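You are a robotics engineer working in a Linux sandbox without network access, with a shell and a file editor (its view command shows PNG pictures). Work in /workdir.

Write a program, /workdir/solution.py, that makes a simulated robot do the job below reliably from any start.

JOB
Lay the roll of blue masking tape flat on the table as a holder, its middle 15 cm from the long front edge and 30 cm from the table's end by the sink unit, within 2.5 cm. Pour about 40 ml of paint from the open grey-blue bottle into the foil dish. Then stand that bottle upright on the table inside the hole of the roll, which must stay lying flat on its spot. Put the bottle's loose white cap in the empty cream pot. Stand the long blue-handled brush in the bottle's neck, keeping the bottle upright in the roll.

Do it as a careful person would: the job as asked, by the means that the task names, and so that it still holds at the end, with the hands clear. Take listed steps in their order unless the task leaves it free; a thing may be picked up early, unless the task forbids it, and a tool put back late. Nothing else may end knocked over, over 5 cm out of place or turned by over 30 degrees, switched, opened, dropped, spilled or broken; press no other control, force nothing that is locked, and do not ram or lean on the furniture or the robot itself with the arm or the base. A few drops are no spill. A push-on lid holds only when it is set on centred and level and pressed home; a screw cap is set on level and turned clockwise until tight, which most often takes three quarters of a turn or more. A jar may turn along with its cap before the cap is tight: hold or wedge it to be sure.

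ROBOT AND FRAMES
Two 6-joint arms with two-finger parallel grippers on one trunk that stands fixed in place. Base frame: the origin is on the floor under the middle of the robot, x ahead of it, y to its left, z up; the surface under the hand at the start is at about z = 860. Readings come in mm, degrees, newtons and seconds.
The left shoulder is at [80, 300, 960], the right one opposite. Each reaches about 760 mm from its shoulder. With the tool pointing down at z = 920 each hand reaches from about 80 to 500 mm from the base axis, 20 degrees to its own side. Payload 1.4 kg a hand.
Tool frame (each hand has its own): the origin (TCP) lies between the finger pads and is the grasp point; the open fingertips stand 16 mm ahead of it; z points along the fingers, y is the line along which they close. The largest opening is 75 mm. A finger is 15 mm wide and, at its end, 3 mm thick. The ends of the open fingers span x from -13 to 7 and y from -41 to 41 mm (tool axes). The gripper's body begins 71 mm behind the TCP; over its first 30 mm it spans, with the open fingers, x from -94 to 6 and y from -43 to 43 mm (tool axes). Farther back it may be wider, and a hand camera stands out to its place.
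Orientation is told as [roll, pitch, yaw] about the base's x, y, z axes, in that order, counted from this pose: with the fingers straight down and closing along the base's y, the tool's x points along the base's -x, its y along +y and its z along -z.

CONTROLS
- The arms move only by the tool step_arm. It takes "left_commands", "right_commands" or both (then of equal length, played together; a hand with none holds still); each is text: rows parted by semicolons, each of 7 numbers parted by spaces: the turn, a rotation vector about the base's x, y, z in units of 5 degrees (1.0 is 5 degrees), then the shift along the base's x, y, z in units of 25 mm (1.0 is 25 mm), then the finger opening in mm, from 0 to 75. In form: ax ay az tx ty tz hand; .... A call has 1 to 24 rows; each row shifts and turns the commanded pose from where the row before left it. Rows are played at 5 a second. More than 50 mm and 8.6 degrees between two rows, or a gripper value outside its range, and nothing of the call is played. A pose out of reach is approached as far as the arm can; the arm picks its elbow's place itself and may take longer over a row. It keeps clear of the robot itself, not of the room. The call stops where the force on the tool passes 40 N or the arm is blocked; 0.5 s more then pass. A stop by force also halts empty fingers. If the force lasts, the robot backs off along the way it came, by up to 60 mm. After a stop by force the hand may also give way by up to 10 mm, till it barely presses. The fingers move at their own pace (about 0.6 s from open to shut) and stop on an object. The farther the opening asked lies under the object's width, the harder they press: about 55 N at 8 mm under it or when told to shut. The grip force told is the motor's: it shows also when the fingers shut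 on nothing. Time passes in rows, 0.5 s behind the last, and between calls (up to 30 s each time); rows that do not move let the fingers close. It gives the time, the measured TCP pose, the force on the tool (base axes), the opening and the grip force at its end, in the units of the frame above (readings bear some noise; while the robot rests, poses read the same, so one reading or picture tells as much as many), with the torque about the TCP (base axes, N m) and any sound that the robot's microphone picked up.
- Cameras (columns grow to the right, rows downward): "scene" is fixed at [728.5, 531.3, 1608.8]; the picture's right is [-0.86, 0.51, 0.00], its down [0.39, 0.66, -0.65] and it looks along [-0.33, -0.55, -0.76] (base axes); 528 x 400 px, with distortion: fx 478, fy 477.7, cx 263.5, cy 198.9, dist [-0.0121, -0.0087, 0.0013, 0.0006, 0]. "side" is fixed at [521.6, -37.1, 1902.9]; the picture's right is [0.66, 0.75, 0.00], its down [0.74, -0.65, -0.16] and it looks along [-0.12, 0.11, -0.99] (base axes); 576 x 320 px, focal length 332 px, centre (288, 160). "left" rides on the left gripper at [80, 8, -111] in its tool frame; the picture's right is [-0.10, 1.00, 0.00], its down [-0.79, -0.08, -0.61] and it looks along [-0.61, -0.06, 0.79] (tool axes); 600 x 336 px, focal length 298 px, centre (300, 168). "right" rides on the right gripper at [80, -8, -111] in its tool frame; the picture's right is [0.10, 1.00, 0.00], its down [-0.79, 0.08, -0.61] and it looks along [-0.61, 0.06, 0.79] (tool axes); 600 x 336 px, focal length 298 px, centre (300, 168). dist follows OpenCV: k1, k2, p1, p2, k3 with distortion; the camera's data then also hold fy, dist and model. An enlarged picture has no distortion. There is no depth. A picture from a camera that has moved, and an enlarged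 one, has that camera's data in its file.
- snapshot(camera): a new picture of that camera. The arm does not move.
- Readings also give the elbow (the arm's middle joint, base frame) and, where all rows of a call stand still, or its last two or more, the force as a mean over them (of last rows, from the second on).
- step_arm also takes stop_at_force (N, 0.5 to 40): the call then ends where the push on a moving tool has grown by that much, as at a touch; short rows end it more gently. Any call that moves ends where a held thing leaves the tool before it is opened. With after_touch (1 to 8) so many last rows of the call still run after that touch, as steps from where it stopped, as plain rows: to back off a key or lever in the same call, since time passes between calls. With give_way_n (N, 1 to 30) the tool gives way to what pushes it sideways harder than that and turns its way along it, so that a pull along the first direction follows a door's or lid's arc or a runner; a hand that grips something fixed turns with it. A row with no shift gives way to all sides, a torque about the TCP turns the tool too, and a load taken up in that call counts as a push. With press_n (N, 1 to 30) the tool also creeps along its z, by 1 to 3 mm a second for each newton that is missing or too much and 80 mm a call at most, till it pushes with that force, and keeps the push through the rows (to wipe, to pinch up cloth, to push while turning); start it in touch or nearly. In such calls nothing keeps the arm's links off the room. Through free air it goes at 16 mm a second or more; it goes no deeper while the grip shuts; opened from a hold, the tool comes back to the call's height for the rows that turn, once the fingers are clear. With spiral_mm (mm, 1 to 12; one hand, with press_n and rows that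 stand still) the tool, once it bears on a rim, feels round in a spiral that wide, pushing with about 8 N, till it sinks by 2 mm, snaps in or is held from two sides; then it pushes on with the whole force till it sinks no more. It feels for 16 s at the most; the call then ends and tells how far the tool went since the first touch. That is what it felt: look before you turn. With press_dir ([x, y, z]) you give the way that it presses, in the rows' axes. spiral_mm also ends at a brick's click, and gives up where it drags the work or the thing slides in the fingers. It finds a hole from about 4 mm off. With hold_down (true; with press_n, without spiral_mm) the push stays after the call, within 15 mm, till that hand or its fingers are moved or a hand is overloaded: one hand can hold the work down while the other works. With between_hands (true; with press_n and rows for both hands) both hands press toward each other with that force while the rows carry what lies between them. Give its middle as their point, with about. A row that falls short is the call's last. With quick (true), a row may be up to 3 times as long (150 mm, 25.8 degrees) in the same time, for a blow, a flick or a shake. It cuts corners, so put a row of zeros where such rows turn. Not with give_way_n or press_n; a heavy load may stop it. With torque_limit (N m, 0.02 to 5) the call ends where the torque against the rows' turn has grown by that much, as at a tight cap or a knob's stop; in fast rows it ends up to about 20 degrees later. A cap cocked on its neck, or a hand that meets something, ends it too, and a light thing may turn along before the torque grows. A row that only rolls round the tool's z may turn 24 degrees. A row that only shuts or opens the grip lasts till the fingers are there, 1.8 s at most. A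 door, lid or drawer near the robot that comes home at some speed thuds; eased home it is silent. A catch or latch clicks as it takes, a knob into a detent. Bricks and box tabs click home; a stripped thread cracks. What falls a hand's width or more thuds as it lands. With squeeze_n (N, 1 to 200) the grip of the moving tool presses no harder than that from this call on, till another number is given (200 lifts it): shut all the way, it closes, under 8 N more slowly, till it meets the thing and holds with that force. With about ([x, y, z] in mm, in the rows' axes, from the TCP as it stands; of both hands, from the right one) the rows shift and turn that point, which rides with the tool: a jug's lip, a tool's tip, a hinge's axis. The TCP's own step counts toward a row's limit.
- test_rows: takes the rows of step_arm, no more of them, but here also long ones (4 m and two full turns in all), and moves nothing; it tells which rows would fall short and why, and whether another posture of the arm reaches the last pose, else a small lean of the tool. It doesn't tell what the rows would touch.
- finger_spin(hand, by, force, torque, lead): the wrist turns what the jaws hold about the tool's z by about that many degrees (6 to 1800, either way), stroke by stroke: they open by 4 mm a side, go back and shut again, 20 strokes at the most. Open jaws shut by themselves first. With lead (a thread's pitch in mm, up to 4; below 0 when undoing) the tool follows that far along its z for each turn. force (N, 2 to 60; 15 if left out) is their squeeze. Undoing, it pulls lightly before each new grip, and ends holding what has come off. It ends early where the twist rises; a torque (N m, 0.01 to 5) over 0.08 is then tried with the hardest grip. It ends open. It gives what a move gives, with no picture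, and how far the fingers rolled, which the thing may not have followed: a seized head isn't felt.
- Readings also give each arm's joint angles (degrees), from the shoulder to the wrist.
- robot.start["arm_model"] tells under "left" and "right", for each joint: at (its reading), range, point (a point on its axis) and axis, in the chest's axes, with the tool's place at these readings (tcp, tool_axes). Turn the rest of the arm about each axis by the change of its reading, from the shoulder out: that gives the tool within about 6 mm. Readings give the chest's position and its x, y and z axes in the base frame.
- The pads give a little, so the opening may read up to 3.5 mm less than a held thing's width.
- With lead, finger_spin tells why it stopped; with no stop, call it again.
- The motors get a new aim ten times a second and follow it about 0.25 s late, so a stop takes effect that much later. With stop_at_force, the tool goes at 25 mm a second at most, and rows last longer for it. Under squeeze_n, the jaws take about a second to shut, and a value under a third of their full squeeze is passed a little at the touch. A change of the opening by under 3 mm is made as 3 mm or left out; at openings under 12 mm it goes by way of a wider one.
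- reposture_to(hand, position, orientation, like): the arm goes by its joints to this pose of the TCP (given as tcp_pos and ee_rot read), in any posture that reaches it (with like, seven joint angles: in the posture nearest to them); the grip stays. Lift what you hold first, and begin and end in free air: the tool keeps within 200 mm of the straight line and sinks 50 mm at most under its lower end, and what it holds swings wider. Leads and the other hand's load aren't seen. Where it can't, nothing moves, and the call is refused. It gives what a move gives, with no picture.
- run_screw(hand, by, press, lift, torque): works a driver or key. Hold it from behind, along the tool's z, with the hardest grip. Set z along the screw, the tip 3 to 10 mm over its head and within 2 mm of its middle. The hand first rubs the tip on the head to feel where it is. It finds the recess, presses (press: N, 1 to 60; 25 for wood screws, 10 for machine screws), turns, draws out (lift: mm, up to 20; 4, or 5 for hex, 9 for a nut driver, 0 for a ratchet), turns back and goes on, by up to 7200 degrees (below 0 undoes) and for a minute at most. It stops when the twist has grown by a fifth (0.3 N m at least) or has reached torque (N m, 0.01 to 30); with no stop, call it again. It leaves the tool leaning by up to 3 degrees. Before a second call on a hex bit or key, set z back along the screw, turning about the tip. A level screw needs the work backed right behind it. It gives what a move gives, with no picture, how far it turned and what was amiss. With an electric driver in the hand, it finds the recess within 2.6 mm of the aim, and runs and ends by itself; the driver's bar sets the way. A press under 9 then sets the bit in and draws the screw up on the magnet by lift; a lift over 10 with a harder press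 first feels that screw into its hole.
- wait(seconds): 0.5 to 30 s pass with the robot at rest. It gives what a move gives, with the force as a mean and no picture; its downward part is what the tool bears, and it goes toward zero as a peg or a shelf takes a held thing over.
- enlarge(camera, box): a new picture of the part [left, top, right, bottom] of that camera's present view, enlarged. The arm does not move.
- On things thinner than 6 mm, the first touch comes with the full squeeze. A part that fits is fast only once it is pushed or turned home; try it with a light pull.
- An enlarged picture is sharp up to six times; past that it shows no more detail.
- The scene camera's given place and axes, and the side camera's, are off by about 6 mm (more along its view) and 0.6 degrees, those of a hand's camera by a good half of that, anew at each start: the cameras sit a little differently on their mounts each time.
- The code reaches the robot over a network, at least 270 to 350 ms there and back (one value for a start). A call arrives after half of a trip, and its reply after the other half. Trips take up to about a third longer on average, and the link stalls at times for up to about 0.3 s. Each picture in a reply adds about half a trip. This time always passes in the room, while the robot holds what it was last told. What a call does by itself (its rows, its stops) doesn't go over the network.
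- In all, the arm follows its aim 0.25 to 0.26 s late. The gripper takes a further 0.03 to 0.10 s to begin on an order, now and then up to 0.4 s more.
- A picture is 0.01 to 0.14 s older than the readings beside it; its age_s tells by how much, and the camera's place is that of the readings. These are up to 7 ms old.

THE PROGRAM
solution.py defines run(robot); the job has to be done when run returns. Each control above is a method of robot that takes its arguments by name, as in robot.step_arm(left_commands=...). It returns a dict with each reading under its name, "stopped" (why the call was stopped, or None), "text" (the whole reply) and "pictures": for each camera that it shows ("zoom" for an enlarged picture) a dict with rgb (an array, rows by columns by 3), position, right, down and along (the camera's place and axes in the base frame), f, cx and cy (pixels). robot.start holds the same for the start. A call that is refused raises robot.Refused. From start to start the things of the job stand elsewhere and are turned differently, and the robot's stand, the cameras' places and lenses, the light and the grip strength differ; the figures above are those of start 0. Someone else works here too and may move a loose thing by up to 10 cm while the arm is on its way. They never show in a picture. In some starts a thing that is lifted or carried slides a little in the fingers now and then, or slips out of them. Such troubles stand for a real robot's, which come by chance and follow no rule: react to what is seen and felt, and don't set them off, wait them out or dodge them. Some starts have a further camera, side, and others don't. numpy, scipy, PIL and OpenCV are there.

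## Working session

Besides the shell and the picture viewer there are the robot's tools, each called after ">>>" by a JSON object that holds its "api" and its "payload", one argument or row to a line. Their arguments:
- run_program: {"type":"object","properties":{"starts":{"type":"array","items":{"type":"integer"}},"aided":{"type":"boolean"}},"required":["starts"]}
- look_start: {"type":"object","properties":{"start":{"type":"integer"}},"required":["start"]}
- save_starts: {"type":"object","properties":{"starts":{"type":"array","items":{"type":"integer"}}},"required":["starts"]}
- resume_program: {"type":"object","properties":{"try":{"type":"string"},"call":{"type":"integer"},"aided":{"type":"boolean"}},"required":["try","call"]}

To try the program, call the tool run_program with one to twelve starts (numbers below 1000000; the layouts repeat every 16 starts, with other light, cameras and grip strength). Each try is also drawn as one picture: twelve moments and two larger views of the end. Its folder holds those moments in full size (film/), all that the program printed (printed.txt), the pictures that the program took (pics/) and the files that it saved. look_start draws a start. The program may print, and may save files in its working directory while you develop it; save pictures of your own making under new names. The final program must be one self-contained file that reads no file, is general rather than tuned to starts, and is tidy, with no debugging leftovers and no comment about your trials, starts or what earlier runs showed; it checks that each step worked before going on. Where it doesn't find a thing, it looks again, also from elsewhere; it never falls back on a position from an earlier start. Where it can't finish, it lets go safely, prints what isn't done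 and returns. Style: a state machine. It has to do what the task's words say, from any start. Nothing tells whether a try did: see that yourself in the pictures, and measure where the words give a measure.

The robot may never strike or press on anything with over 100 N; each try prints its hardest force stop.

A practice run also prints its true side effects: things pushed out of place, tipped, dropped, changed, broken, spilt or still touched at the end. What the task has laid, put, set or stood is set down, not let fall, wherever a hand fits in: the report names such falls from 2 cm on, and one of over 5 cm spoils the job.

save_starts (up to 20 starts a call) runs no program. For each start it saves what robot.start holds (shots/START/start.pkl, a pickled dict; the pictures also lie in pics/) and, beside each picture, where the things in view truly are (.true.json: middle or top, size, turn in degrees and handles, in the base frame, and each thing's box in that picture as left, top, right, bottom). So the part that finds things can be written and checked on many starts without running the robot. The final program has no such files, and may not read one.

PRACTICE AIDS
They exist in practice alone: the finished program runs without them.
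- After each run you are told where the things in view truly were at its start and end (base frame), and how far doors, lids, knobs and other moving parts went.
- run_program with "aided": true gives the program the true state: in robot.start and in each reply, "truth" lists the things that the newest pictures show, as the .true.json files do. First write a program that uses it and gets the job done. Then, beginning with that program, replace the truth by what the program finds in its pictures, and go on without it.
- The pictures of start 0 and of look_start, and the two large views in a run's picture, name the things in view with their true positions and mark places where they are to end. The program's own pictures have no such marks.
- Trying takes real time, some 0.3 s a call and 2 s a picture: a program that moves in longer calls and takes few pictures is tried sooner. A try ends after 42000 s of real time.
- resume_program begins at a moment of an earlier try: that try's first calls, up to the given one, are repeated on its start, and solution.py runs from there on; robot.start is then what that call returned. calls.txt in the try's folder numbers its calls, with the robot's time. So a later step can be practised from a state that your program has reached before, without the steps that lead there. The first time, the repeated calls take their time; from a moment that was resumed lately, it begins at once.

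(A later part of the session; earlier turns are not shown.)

View /workdir/dev/m1.png

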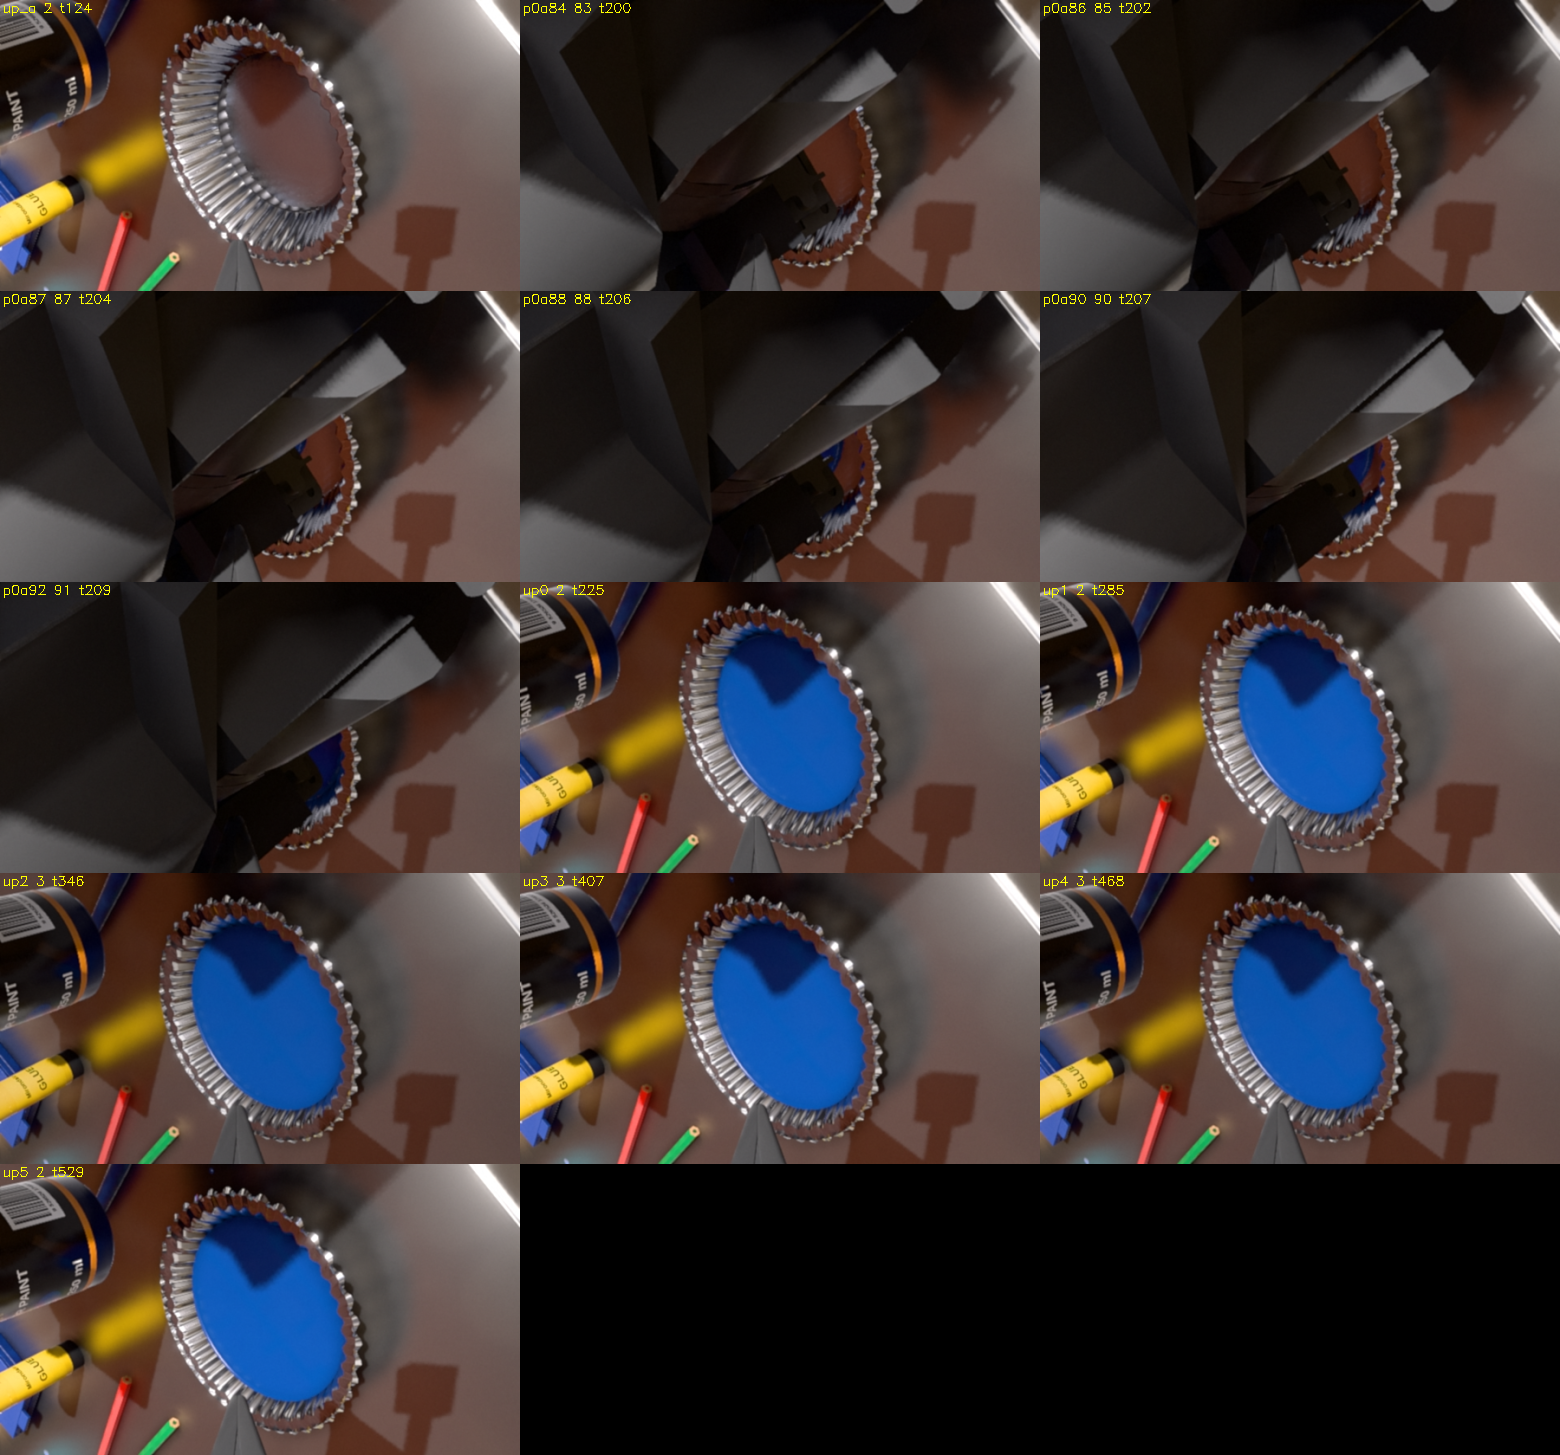

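```bash
cd /workdir; wc dev/parts/*.py; ls dev runs
```

```text
  129   491  4058 dev/parts/10_geometry.py
   94   314  3223 dev/parts/20_belief.py
   89   633  4786 dev/parts/30_kinematics.py
  224  1441 11638 dev/parts/40_things.py
  289  1727 15690 dev/parts/50_vision.py
  186  1070  9692 dev/parts/55_arm.py
  156  1063  9163 dev/parts/60_scene.py
  122   760  6518 dev/parts/65_planner.py
  142   930  7203 dev/parts/70_grips.py
  191   952  9020 dev/parts/75_worker.py
  151   484  6224 dev/parts/90_job.py
 1773  9865 87215 total
dev:
__pycache__
armfit.py
ba.py
build.py
dbg.py
dish.pkl
dump.py
ed.py
exp1.py
exp2.py
exp3.py
exp4.py
harness.py
kin.py
lib.py
m1.png
m2.png
mont.py
ov.py
parts
pics.py
prof.py
prof2.py
rec.py
sol.py
t_cal.py
t_dish.py
t_dish2.py
t_fing.py
t_kin.py
t_survey.py
tr.py
v0.py

runs:
002_start0
004_start3
005_start3
006_start3
007_start100
007_start101
007_start104
007_start105
007_start108
007_start109
007_start111
007_start96
007_start97
007_start98
008_start3
009_start5
010_start5
011_start3
012_start5
013_start5
014_start5
015_start6
016_start3
```

```bash
cd /workdir/dev/parts; cat 10_geometry.py 20_belief.py 30_kinematics.py 40_things.py
```

```text
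"""Lay out a tape roll, pour paint, stand the bottle in the roll, put its cap away and stand a brush in it.

The hand cameras find each thing by fitting its outline.  Every fit also feeds one Kalman filter that
learns how far the arms and their cameras truly are from their readings, so that all moves are planned
in true places.  The job itself is the state machine `Job` at the end of this file.

Units: millimetres, degrees, seconds, millilitres.  Poses are 4 x 4 matrices, often stacked.
"""
import itertools
from collections import Counter
from dataclasses import dataclass, field
from enum import Enum
from functools import cached_property, partial
from operator import attrgetter, itemgetter

import cv2
import numpy as np
from scipy.ndimage import maximum_filter1d
from scipy.spatial.distance import cdist
from scipy.spatial.transform import Rotation

# ----------------------------------------------------------------------------------------------------
# Geometry
# ----------------------------------------------------------------------------------------------------

X, Y, Z = np.eye(3)


def length(v):
    return np.linalg.norm(v, axis=-1)


def unit(v):
    return v / (length(v)[..., None] + 1e-12)


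def vector(x, y, z):
    return np.stack(np.broadcast_arrays(x, y, z), -1).astype(float)


def heading(degrees):
    return vector(np.cos(np.radians(degrees)), np.sin(np.radians(degrees)), 0)


def bearing(v):
    return np.degrees(np.arctan2(v[..., 1], v[..., 0]))


def wrap(degrees):
    return (degrees + 180) % 360 - 180


def ramp(value, low, high):
    return np.clip((value - low) / (high - low), 0, 1)


def grid(*axes):
    """Every combination of the axes' values, as one flat array for each axis."""
    return [a.ravel().astype(float) for a in np.meshgrid(*axes, indexing="ij")]


def pose(rotation=np.eye(3), position=np.zeros(3)):
    stack = np.broadcast_shapes(np.shape(rotation)[:-2], np.shape(position)[:-1])
    result = np.zeros(stack + (4, 4))
    result[..., :3, :3], result[..., :3, 3], result[..., 3, 3] = rotation, position, 1
    return result


def shift(position):
    return pose(position=position)


def turn(axis, degrees):
    rotvec = axis * np.radians(degrees)[..., None]
    return pose(Rotation.from_rotvec(rotvec.reshape(-1, 3)).as_matrix().reshape(rotvec.shape + (3,)))


def origin(frame):
    return frame[..., :3, 3]


def axis_of(frame, index):
    return frame[..., :3, index]


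def inverse(frame):
    back = np.swapaxes(frame[..., :3, :3], -1, -2)
    return pose(back, -(back @ frame[..., :3, 3:])[..., 0])


def place(frame, points):
    """Points of a frame (or of each of a stack of frames) in the frame's parent."""
    return points @ np.swapaxes(frame[..., :3, :3], -1, -2) + frame[..., None, :3, 3]


def twist(xi):
    """The pose of a rotation vector (degrees) and a shift."""
    return shift(xi[..., 3:]) @ turn(xi[..., :3], 1.0)


def untwist(frame):
    return np.concatenate([Rotation.from_matrix(frame[..., :3, :3]).as_rotvec(degrees=True), origin(frame)], -1)


def twists_in(frame, axes, pivots):
    """Columns of what one degree about each axis through its pivot does to a frame, in that frame."""
    motion = np.radians(np.cross(axes, origin(frame) - pivots))
    return np.hstack([axes @ frame[:3, :3], motion @ frame[:3, :3]]).T


def adjoint(source, frame):
    """Turns a twist of the frame `source` into the twist that it gives `frame`."""
    axes = source[:3, :3].T
    return np.hstack([twists_in(frame, axes, origin(source)), np.vstack([np.zeros((3, 3)), (axes @ frame[:3, :3]).T])])


def blend(first, last, fractions):
    """Poses on the straight way between two poses."""
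    return first @ twist(untwist(inverse(first) @ last) * np.asarray(fractions)[:, None])


TOOL_DOWN = pose(np.diag([-1.0, 1.0, -1.0]))


def tool_pose(position, azimuth, tilt, roll=0.0):
    """A tool that leans by `tilt` from straight down toward `azimuth` and is rolled about its fingers."""
    return shift(position) @ turn(Z, azimuth) @ turn(-Y, tilt) @ TOOL_DOWN @ turn(Z, roll)


# ----------------------------------------------------------------------------------------------------
# What is believed about the robot and the things
# ----------------------------------------------------------------------------------------------------

TABLE_HEIGHT = 860.0


class Belief:
    """A Kalman filter over named blocks of small errors."""

    def __init__(self):
        self.mean, self.covariance, self.slots = np.zeros(0), np.zeros((0, 0)), {}

    def __getitem__(self, name):
        return self.mean[self.slots[name]]

    def reset(self, name, sigma):
        if name not in self.slots:
            self.slots[name] = slice(len(self.mean), len(self.mean) + len(sigma))
            self.mean = np.pad(self.mean, (0, len(sigma)))
            self.covariance = np.pad(self.covariance, (0, len(sigma)))
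        self.fade(name, sigma, 0.0)

    def fade(self, name, sigma, kept):
        """Keeps only a share of what is known of a block."""
        slot = self.slots[name]
        self.mean[slot] *= kept
        self.covariance[slot] *= kept
        self.covariance[:, slot] *= kept
        self.loosen(name, np.sqrt(1 - kept ** 2) * np.asarray(sigma))

    def loosen(self, name, sigma):
        self.covariance[self.slots[name], self.slots[name]] += np.diag(np.square(sigma, dtype=float))

    def jacobian(self, blocks):
        result = np.zeros((6, len(self.mean)))
        for name, columns in blocks.items():
            result[:, self.slots[name]] = columns
        return result

    def update(self, jacobian, spread, found, information):
        """Takes in a twist `found` under the prior `spread` by a fit with that much information."""
        link = self.covariance @ jacobian.T
        self.mean += link @ np.linalg.solve(spread, found)
        self.covariance -= link @ information @ np.linalg.solve(np.eye(6) + spread @ information, link.T)
        self.covariance = (self.covariance + self.covariance.T) / 2


class TableTop:
    """The level plane that resting things stand on."""

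    def __init__(self, belief):
        self.belief = belief
        belief.reset("height", [2.0])

    @property
    def height(self):
        return TABLE_HEIGHT + self.belief["height"][0]

    def pose(self):
        return shift(self.height * Z)

    def errors(self, frame):
        return {"height": adjoint(np.eye(4), frame)[:, 5:]}


class Body:
    """A frame that rides on a carrier (the table top or a hand) and is known up to a twist."""

    def __init__(self, belief, name, shape=None):
        self.belief, self.name, self.shape, self.carrier, self.offset = belief, name, shape, None, None

    @property
    def known(self):
        return self.carrier is not None

    @property
    def middle(self):
        return place(self.pose(), self.shape.height / 2 * Z[None])[0]

    def attach(self, carrier, offset, sigma):
        self.carrier, self.offset = carrier, offset
        self.belief.reset(self.name, sigma)

    def local(self):
        return self.offset @ twist(self.belief[self.name])

    def pose(self):
        return self.carrier.pose() @ self.local()

    def errors(self, frame):
        return {**self.carrier.errors(frame), self.name: adjoint(self.pose(), frame)}


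# ----------------------------------------------------------------------------------------------------
# The build of an arm
# ----------------------------------------------------------------------------------------------------

JOINT_LIMITS = np.array([[-148, 148], [-88, 118], [2, 175], [-88, 88], [2, 178], [-118, 118]], float)
SHOULDER_OFFSET, UPPER_ARM, FOREARM, FOREARM_BEND, WRIST_LINK = 20.0, 264.0, 252.3, -13.75, 73.9
WRIST_TO_TCP = np.array([44.0, 0.0, 166.4])

# Cuts across a finger from its tip back: tool z, lowest and highest tool x, thickness.
FINGER_CUTS = np.array([[16, -4, 4, 3], [0, -10, 5, 4.5], [-11, -18, 5, 7], [-36, -38, 6, 15],
                        [-52, -58, 7, 21.5], [-71, -94, 7, 23]], float)
FINGERTIP = FINGER_CUTS[0, 0]
SHUT, WIDE_OPEN = 0.0, 75.0


class Chain:
    """Closed-form kinematics: a turning base, three parallel joints and a two-joint wrist."""

    def __init__(self, root):
        self.root = np.array(root, float)

    def forward(self, q):
        """The tool's pose, and a point on each joint's axis with that axis, for stacks of joint angles."""
        out = heading(q[..., 0])
        side = np.cross(Z, out)

        def link(pitch):
            return np.sin(np.radians(pitch))[..., None] * out + np.cos(np.radians(pitch))[..., None] * Z

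        pitch = q[..., 1] + q[..., 2] + q[..., 3]
        shoulder = self.root + SHOULDER_OFFSET * out
        elbow = shoulder + UPPER_ARM * link(q[..., 1])
        knuckle = elbow + FOREARM * link(q[..., 1] + q[..., 2] + FOREARM_BEND)
        wrist = knuckle + WRIST_LINK * link(pitch)
        hinge = link(pitch + 90)
        straight = pose(np.stack([hinge, side, link(pitch)], -1), wrist)
        tool = straight @ turn(X, q[..., 4] - 90) @ turn(Z, q[..., 5]) @ shift(WRIST_TO_TCP)
        points = np.stack([self.root + 0 * out, shoulder, elbow, knuckle, wrist, wrist], -2)
        axes = np.stack([Z + 0 * out, side, side, side, hinge, axis_of(tool, 2)], -2)
        return tool, points, axes

    def tool(self, q):
        return self.forward(q)[0]

    def joints(self, tool):
        """Joint angles for stacks of tool poses; a pose out of reach gives an elbow past its limit."""
        wrist = origin(tool) - tool[..., :3, :3] @ WRIST_TO_TCP - self.root
        base = bearing(wrist)
        out, ahead = heading(base), axis_of(tool, 2)
        swing = np.degrees(np.arcsin(np.clip(-np.sum(ahead * np.cross(Z, out), -1), -1, 1)))
        pitch = (np.arctan2(np.sum(ahead * out, -1), ahead[..., 2]) + 1) % (2 * np.pi) - 1
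        hinge = np.cos(pitch)[..., None] * out - np.sin(pitch)[..., None] * Z
        roll = np.degrees(np.arctan2(-np.sum(hinge * axis_of(tool, 1), -1), np.sum(hinge * axis_of(tool, 0), -1)))
        far = length(wrist[..., :2]) - SHOULDER_OFFSET - WRIST_LINK * np.sin(pitch)
        high = wrist[..., 2] - WRIST_LINK * np.cos(pitch)
        cosine = (far ** 2 + high ** 2 - UPPER_ARM ** 2 - FOREARM ** 2) / (2 * UPPER_ARM * FOREARM)
        bend = np.arccos(np.clip(cosine, -1, 1))
        upper = np.degrees(np.arctan2(far, high) - np.arctan2(FOREARM * np.sin(bend), UPPER_ARM + FOREARM * np.cos(bend)))
        elbow = np.degrees(bend) - FOREARM_BEND
        knuckle = np.degrees(pitch) - upper - elbow
        return np.stack([base, upper, np.where(cosine < 1, elbow, 0.0), knuckle, swing + 90, roll], -1)

    @staticmethod
    def margin(q):
        """Degrees that are left to the nearest joint limit or to a stretched elbow."""
        to_limit = np.minimum(q - JOINT_LIMITS[:, 0], JOINT_LIMITS[:, 1] - q).min(-1)
        return np.minimum(to_limit, (q[..., 2] + FOREARM_BEND - 8) / 3)


def finger_corners(gap, cuts=FINGER_CUTS):
    """Corners of both fingers in the tool frame, by finger, cut and corner."""
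    return np.array([[[(x, side * (gap / 2 + y), z) for x in (low, high) for y in (0, thick)]
                      for z, low, high, thick in cuts] for side in (-1, 1)])


def hand_balls(gap, camera):
    """Balls (x, y, z, radius, may touch) in the tool frame that outline the fingers, the palm and the camera."""
    heights = np.r_[16:-40:-8, -48:-72:-11]
    cuts = np.stack([np.interp(-heights, -FINGER_CUTS[:, 0], column) for column in FINGER_CUTS.T], -1)
    corners = finger_corners(gap, cuts)
    fingers = np.concatenate([corners, (corners[:, :, :2] + corners[:, :, 2:]) / 2], 2).reshape(-1, 3)
    half = max(gap / 2 + 10, 32)
    palm = vector(*grid(np.linspace(-80, -7, 4), np.linspace(-half, half, 5), [-86]))
    stalk = np.linspace([10, 0, -125], camera, 4)[:-1]
    parts = [(fingers, 0.5, 1), (palm, 16, 0), (stalk, 10, 0), (camera[None], 22, 0),
             (vector(-WRIST_TO_TCP[0], 0, [-125, -145]), 42, 0)]
    return np.vstack([np.c_[points, np.tile(rest, (len(points), 1))] for points, *rest in parts])


# ----------------------------------------------------------------------------------------------------
# The things of the job, each a solid of revolution about its own z
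# ----------------------------------------------------------------------------------------------------

BLUE, NAVY, CREAM, PALE, TEAL, ORANGE, GRAIN = range(7)
OUTWARD, UPWARD, INWARD = 0, 90, 180


@dataclass
class Shape:
    """Radii and heights of what can be seen of a thing.  A facing is an angle from OUTWARD to INWARD."""
    profile: list                                # (radius, z) along the outer wall
    rings: list                                  # circular edges: (radius, z, facings of the faces beside it)
    patches: list                                # (colour cue, weight, radius, z, facing)
    solids: list                                 # bounding tubes: (inner radius, outer radius, bottom, top)
    halo: tuple                                  # (colour cue, weight) of what lies just around the thing
    floor: tuple = (0.3, 0.3, 0.006)             # least error of a fit: degrees, mm, share of the distance
    ribs: list = field(default_factory=list)     # fluted walls: (radius, z, facing)
    lying: bool = False

    @property
    def height(self):
        return self.profile[-1][1]

    @property
    def radius(self):
        return max(radius for radius, _ in self.profile)

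    @property
    def size(self):
        return np.hypot(self.height, 2 * self.radius)

    def template(self, eye, step):
        return Template(self, eye, step)

    def distance(self, points):
        """Signed distance of points, in the thing's frame, from its bounding tubes."""
        r, z = length(points[..., :2]), points[..., 2]
        result = np.full(r.shape, np.inf)
        for inner, outer, bottom, top in self.solids:
            beside = np.maximum(r - outer, inner - r) if inner else r - outer
            beyond = np.maximum(z - top, bottom - z)
            gap = np.hypot(np.maximum(beside, 0), np.maximum(beyond, 0)) + np.minimum(np.maximum(beside, beyond), 0)
            result = np.minimum(result, gap)
        return result

    def covers(self, points, eye, behind=False, margin=1.5):
        """Whether the thing lies on the sight line before (or also behind) each point."""
        ray = unit(points - eye)
        nearest = np.sum((self.height / 2 * Z - eye) * ray, -1)
        steps = nearest[:, None] + np.linspace(-0.5, 0.5, 41) * self.size
        hit = self.distance(eye + steps[..., None] * ray[:, None]) < margin
        return np.any(hit & (behind | (steps < length(points - eye)[:, None] - 3)), -1)

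    def balls(self):
        """Balls (x, y, z, radius) that fill the bounding tubes."""
        result = []
        for inner, outer, bottom, top in self.solids:
            radius = min((outer - inner) / (2 if inner else 1), (top - bottom) / 2)
            around = heading(np.arange(0, 360, 20)) * (outer - radius) if outer > radius else np.zeros((1, 3))
            for z in np.linspace(bottom + radius, top - radius, 1 + int((top - bottom) / max(radius, 10))):
                result.append(np.c_[around + z * Z, np.full(len(around), radius)])
        return np.vstack(result)


SHAPES = {
    "tape": Shape(
        profile=[(55.3, 0), (55.3, 24.5)],
        rings=[(55.3, 24.5, (OUTWARD, UPWARD)), (41, 24.5, (UPWARD,)), (38, 24.5, (UPWARD,)), (55.3, 0, (OUTWARD,))],
        patches=[(BLUE, 0.7, 48, 24.5, UPWARD), (BLUE, 0.3, 55.3, 12, OUTWARD), (BLUE, -0.5, 33, 24.5, UPWARD)],
        solids=[(38, 55.3, 0, 24.5)], halo=(BLUE, -0.5)),
    "bottle": Shape(
        profile=[(25.3, 4), (25.3, 110), (24, 119), (20, 127), (11.5, 133), (11.5, 146)],
        rings=[(11.5, 146, (OUTWARD, UPWARD)), (25.3, 79.5, (OUTWARD,)), (25.3, 77.3, (OUTWARD,)),
               (25.3, 16.3, (OUTWARD,)), (25.3, 12.5, (OUTWARD,))],
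        patches=[(TEAL, 0.2, 23, 121, 25), (TEAL, 0.15, 11.5, 140, OUTWARD), (BLUE, 0.25, 25.3, 84, OUTWARD),
                 (BLUE, -0.25, 25.3, 71, OUTWARD), (ORANGE, 0.2, 25.3, 78.4, OUTWARD),
                 (ORANGE, 0.2, 25.3, 14.4, OUTWARD), (PALE, -0.3, 25.3, 90, OUTWARD)],
        solids=[(0, 25.5, 0, 126), (0, 11.5, 120, 146)], halo=(TEAL, -0.2)),
    "dish": Shape(
        profile=[(42.5, 0), (60.5, 24)],
        rings=[(60.5, 24, (UPWARD,))],
        patches=[(GRAIN, 0.5, 51, 12, 143), (GRAIN, 0.5, 58, 24, UPWARD), (BLUE, -0.3, 57, 23, UPWARD),
                 (CREAM, -0.3, 57, 23, UPWARD)],
        ribs=[(48, 8, 143), (53, 15, 143)],
        solids=[(0, 61, 0, 24)], halo=(GRAIN, -0.8), floor=(2.0, 1.5, 0.04)),
    "cap": Shape(
        profile=[(15, 0), (15, 17)],
        rings=[(15, 17, (OUTWARD, UPWARD)), (15, 0, (OUTWARD,))],
        patches=[(PALE, 0.5, 11, 17, UPWARD), (PALE, 0.2, 4, 17, UPWARD), (PALE, 0.3, 15, 9, OUTWARD)],
        solids=[(0, 15.3, 0, 17)], halo=(PALE, -0.9), floor=(2.0, 0.4, 0.025)),
    "pot": Shape(
        profile=[(28.5, 0), (33.4, 60)],
        rings=[(33.4, 60, (OUTWARD, UPWARD)), (28.5, 0, (OUTWARD,))],
        patches=[(CREAM, 0.25, 29.5, 12, OUTWARD), (CREAM, 0.25, 32, 45, OUTWARD), (CREAM, 0.3, 28, 60, UPWARD),
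                 (CREAM, 0.2, 12, 60, UPWARD)],
        solids=[(0, 33.4, 0, 60)], halo=(CREAM, -0.6), floor=(0.7, 0.4, 0.015)),
    "brush": Shape(
        profile=[(1.7, 0), (3.2, 55), (4.2, 110), (4.5, 135), (3.5, 166), (2.8, 196), (3.2, 205), (0.8, 225)],
        rings=[(1.0, 0, (OUTWARD,)), (3.3, 166, (OUTWARD,)), (0.5, 225, (OUTWARD,))],
        patches=[(cue, weight / 16, 0, z, OUTWARD) for z in range(8, 166, 10) for cue, weight in ((BLUE, 1), (NAVY, -1))]
        + [(BLUE, -0.1, 0, z, OUTWARD) for z in (-16, -8, 174, 182, 190)],
        solids=[(0, 4, 0, 225)], halo=(BLUE, -0.8), floor=(0.3, 0.5, 0.02), lying=True),
}

HANDLE_LENGTH = 166.0
END_FOR_END = shift(HANDLE_LENGTH * Z) @ turn(X, 180.0)     # turns the brush round about its handle's middle


class Template:
    """The edges and colour samples that a shape shows to an eye, in the shape's frame."""

    def __init__(self, shape, eye, step):
        self.eye, self.step = eye, step
        edges = [] if shape.ribs else self.flanks(shape)
        for radius, z, facings in shape.rings:
            points, outward = self.circle(radius, z, facings, 0.12, step)
            edges.append((points, np.cross(Z, outward)))
        self.points, self.tangents = (np.vstack(part) for part in zip(*edges))
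        ribs = [(np.zeros((0, 3)), np.zeros((0, 3)))]
        for radius, z, facing in shape.ribs:
            points, outward = self.circle(radius, z, (facing,), 0.4, 2 * step)
            ribs.append((points, np.cos(np.radians(facing)) * Z - np.sin(np.radians(facing)) * outward))
        self.rib_points, self.rib_tangents = (np.vstack(part) for part in zip(*ribs))

        samples = [(cue, weight, self.circle(radius, z, (facing,), 0.25, max(step, radius / 3))[0])
                   for cue, weight, radius, z, facing in shape.patches]
        every = max(1, len(self.points) // 40)
        aside = 6 * unit(np.cross(self.tangents, self.points - eye))[::every]
        around = np.vstack([self.points[::every] + aside, self.points[::every] - aside])
        samples.append((*shape.halo, around[~shape.covers(around, eye, behind=True, margin=2.5)]))
        self.spots = np.vstack([points for _, _, points in samples])
        self.cues = np.concatenate([np.full(len(points), cue) for cue, _, points in samples])
        self.weights = np.concatenate([np.full(len(points), w / max(len(points), 1)) for _, w, points in samples])

    def circle(self, radius, z, facings, steepness, step):
        """The points of a circle where one of the faces is turned to the eye, and their outward directions."""
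        if radius == 0:
            return z * Z[None], X[None]
        count = int(np.clip(2 * np.pi * radius / step, 8, 120))
        outward = heading(bearing(self.eye) + np.arange(count) * 360 / count)
        points = radius * outward + z * Z
        sight = unit(self.eye - points)
        shown = np.any([np.sum((np.cos(a) * outward + np.sin(a) * Z) * sight, -1) > steepness
                        for a in np.radians(facings)], 0)
        return points[shown], outward[shown]

    def flanks(self, shape):
        """The two lines on each piece of the profile where the sight grazes it."""
        edges = []
        for (r0, z0), (r1, z1) in itertools.pairwise(shape.profile):
            cosine = (r0 + (r1 - r0) * (self.eye[2] - z0) / (z1 - z0)) / max(length(self.eye[:2]), 1)
            if abs(cosine) < 0.85:
                for side in (-1, 1):
                    outward = heading(bearing(self.eye) + side * np.degrees(np.arccos(cosine)))
                    low, high = r0 * outward + z0 * Z, r1 * outward + z1 * Z
                    count = int(np.clip(length(np.cross(high - low, unit(self.eye - low))) / self.step, 1, 30))
                    shares = (np.arange(count)[:, None] + 0.5) / count
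                    edges.append((low + shares * (high - low), np.tile(unit(high - low), (count, 1))))
        return edges


class Wire:
    """A shape that is nothing but some fixed lines; it is its own template."""
    height, ribs = 0.0, ()
    rib_points = rib_tangents = spots = np.zeros((0, 3))
    cues, weights = np.zeros(0, int), np.zeros(0)

    def __init__(self, lines, floor):
        self.points = np.vstack(lines)
        self.tangents = np.vstack([unit(np.gradient(line, axis=0)) for line in lines])
        self.floor = floor

    def template(self, eye, step):
        return self


def finger_wire(gap):
    """The outer and the inner outline of both open fingers, as the hand's camera sees them."""
    z = np.arange(15, -30, -2.5)
    outer = np.interp(-z, [-15, 0, 6, 12, 36], [3.1, 5.8, 6.9, 8.3, 18.3])
    inner = np.interp(-z, [-15, -13, -6, 0, 12, 28], [-0.1, -0.8, -0.9, -1.2, -1.3, -0.8])
    back = np.interp(-z, [-16, -10, 0, 11, 36], [2, -6, -12, -19, -38])
    return Wire([vector(x, side * (gap / 2 + y), z) for side in (-1, 1) for x, y in ((5, outer), (back, inner))],
                (0.5, 0.3, 0.006))


FRONT_EDGE = vector(1.5, np.arange(-25, -1000, -12), 0)
END_EDGE = vector(np.arange(25, 300, 8), -1.5, 0)
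TABLE_WIRE = Wire([FRONT_EDGE, END_EDGE], (0.3, 2.0, 0.01))


class Thing(Body):
    """One of the things of the job."""

    def resting_pose(self, spot, yaw=0.0):
        """The pose, from the table top, of the thing at rest with its middle over a spot."""
        over = shift(spot * [1, 1, 0]) @ turn(Z, yaw)
        if self.shape.lying:
            return over @ shift(self.shape.radius * Z) @ turn(Y, 90.0) @ shift(-self.shape.height / 2 * Z)
        return over

    def rest(self, top, offset, sigma):
        """Notes that the thing rests on the table, within about `sigma` of a pose."""
        if self.shape.lying:
            self.attach(top, offset, [min(sigma, 5), 0.4, 0, 0.6, sigma, sigma])
        else:
            self.attach(top, offset, [0, 0, 0, sigma, sigma, 0])

    def outline(self):
        """Some points all over the thing's outer wall."""
        heights = np.linspace(0, self.shape.height, 3 + int(self.shape.height // 60))
        radii = np.interp(heights, *np.transpose(self.shape.profile)[::-1])
        points = radii[:, None, None] * heading(np.arange(0, 360, 60)) + heights[:, None, None] * Z
        return place(self.pose(), points.reshape(-1, 3))

    def balls(self):
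        balls = self.shape.balls()
        return np.c_[place(self.pose(), balls[:, :3]), balls[:, 3]]

    def distance(self, points):
        return self.shape.distance(place(inverse(self.pose()), points.reshape(-1, 3))).reshape(points.shape[:-1])
```

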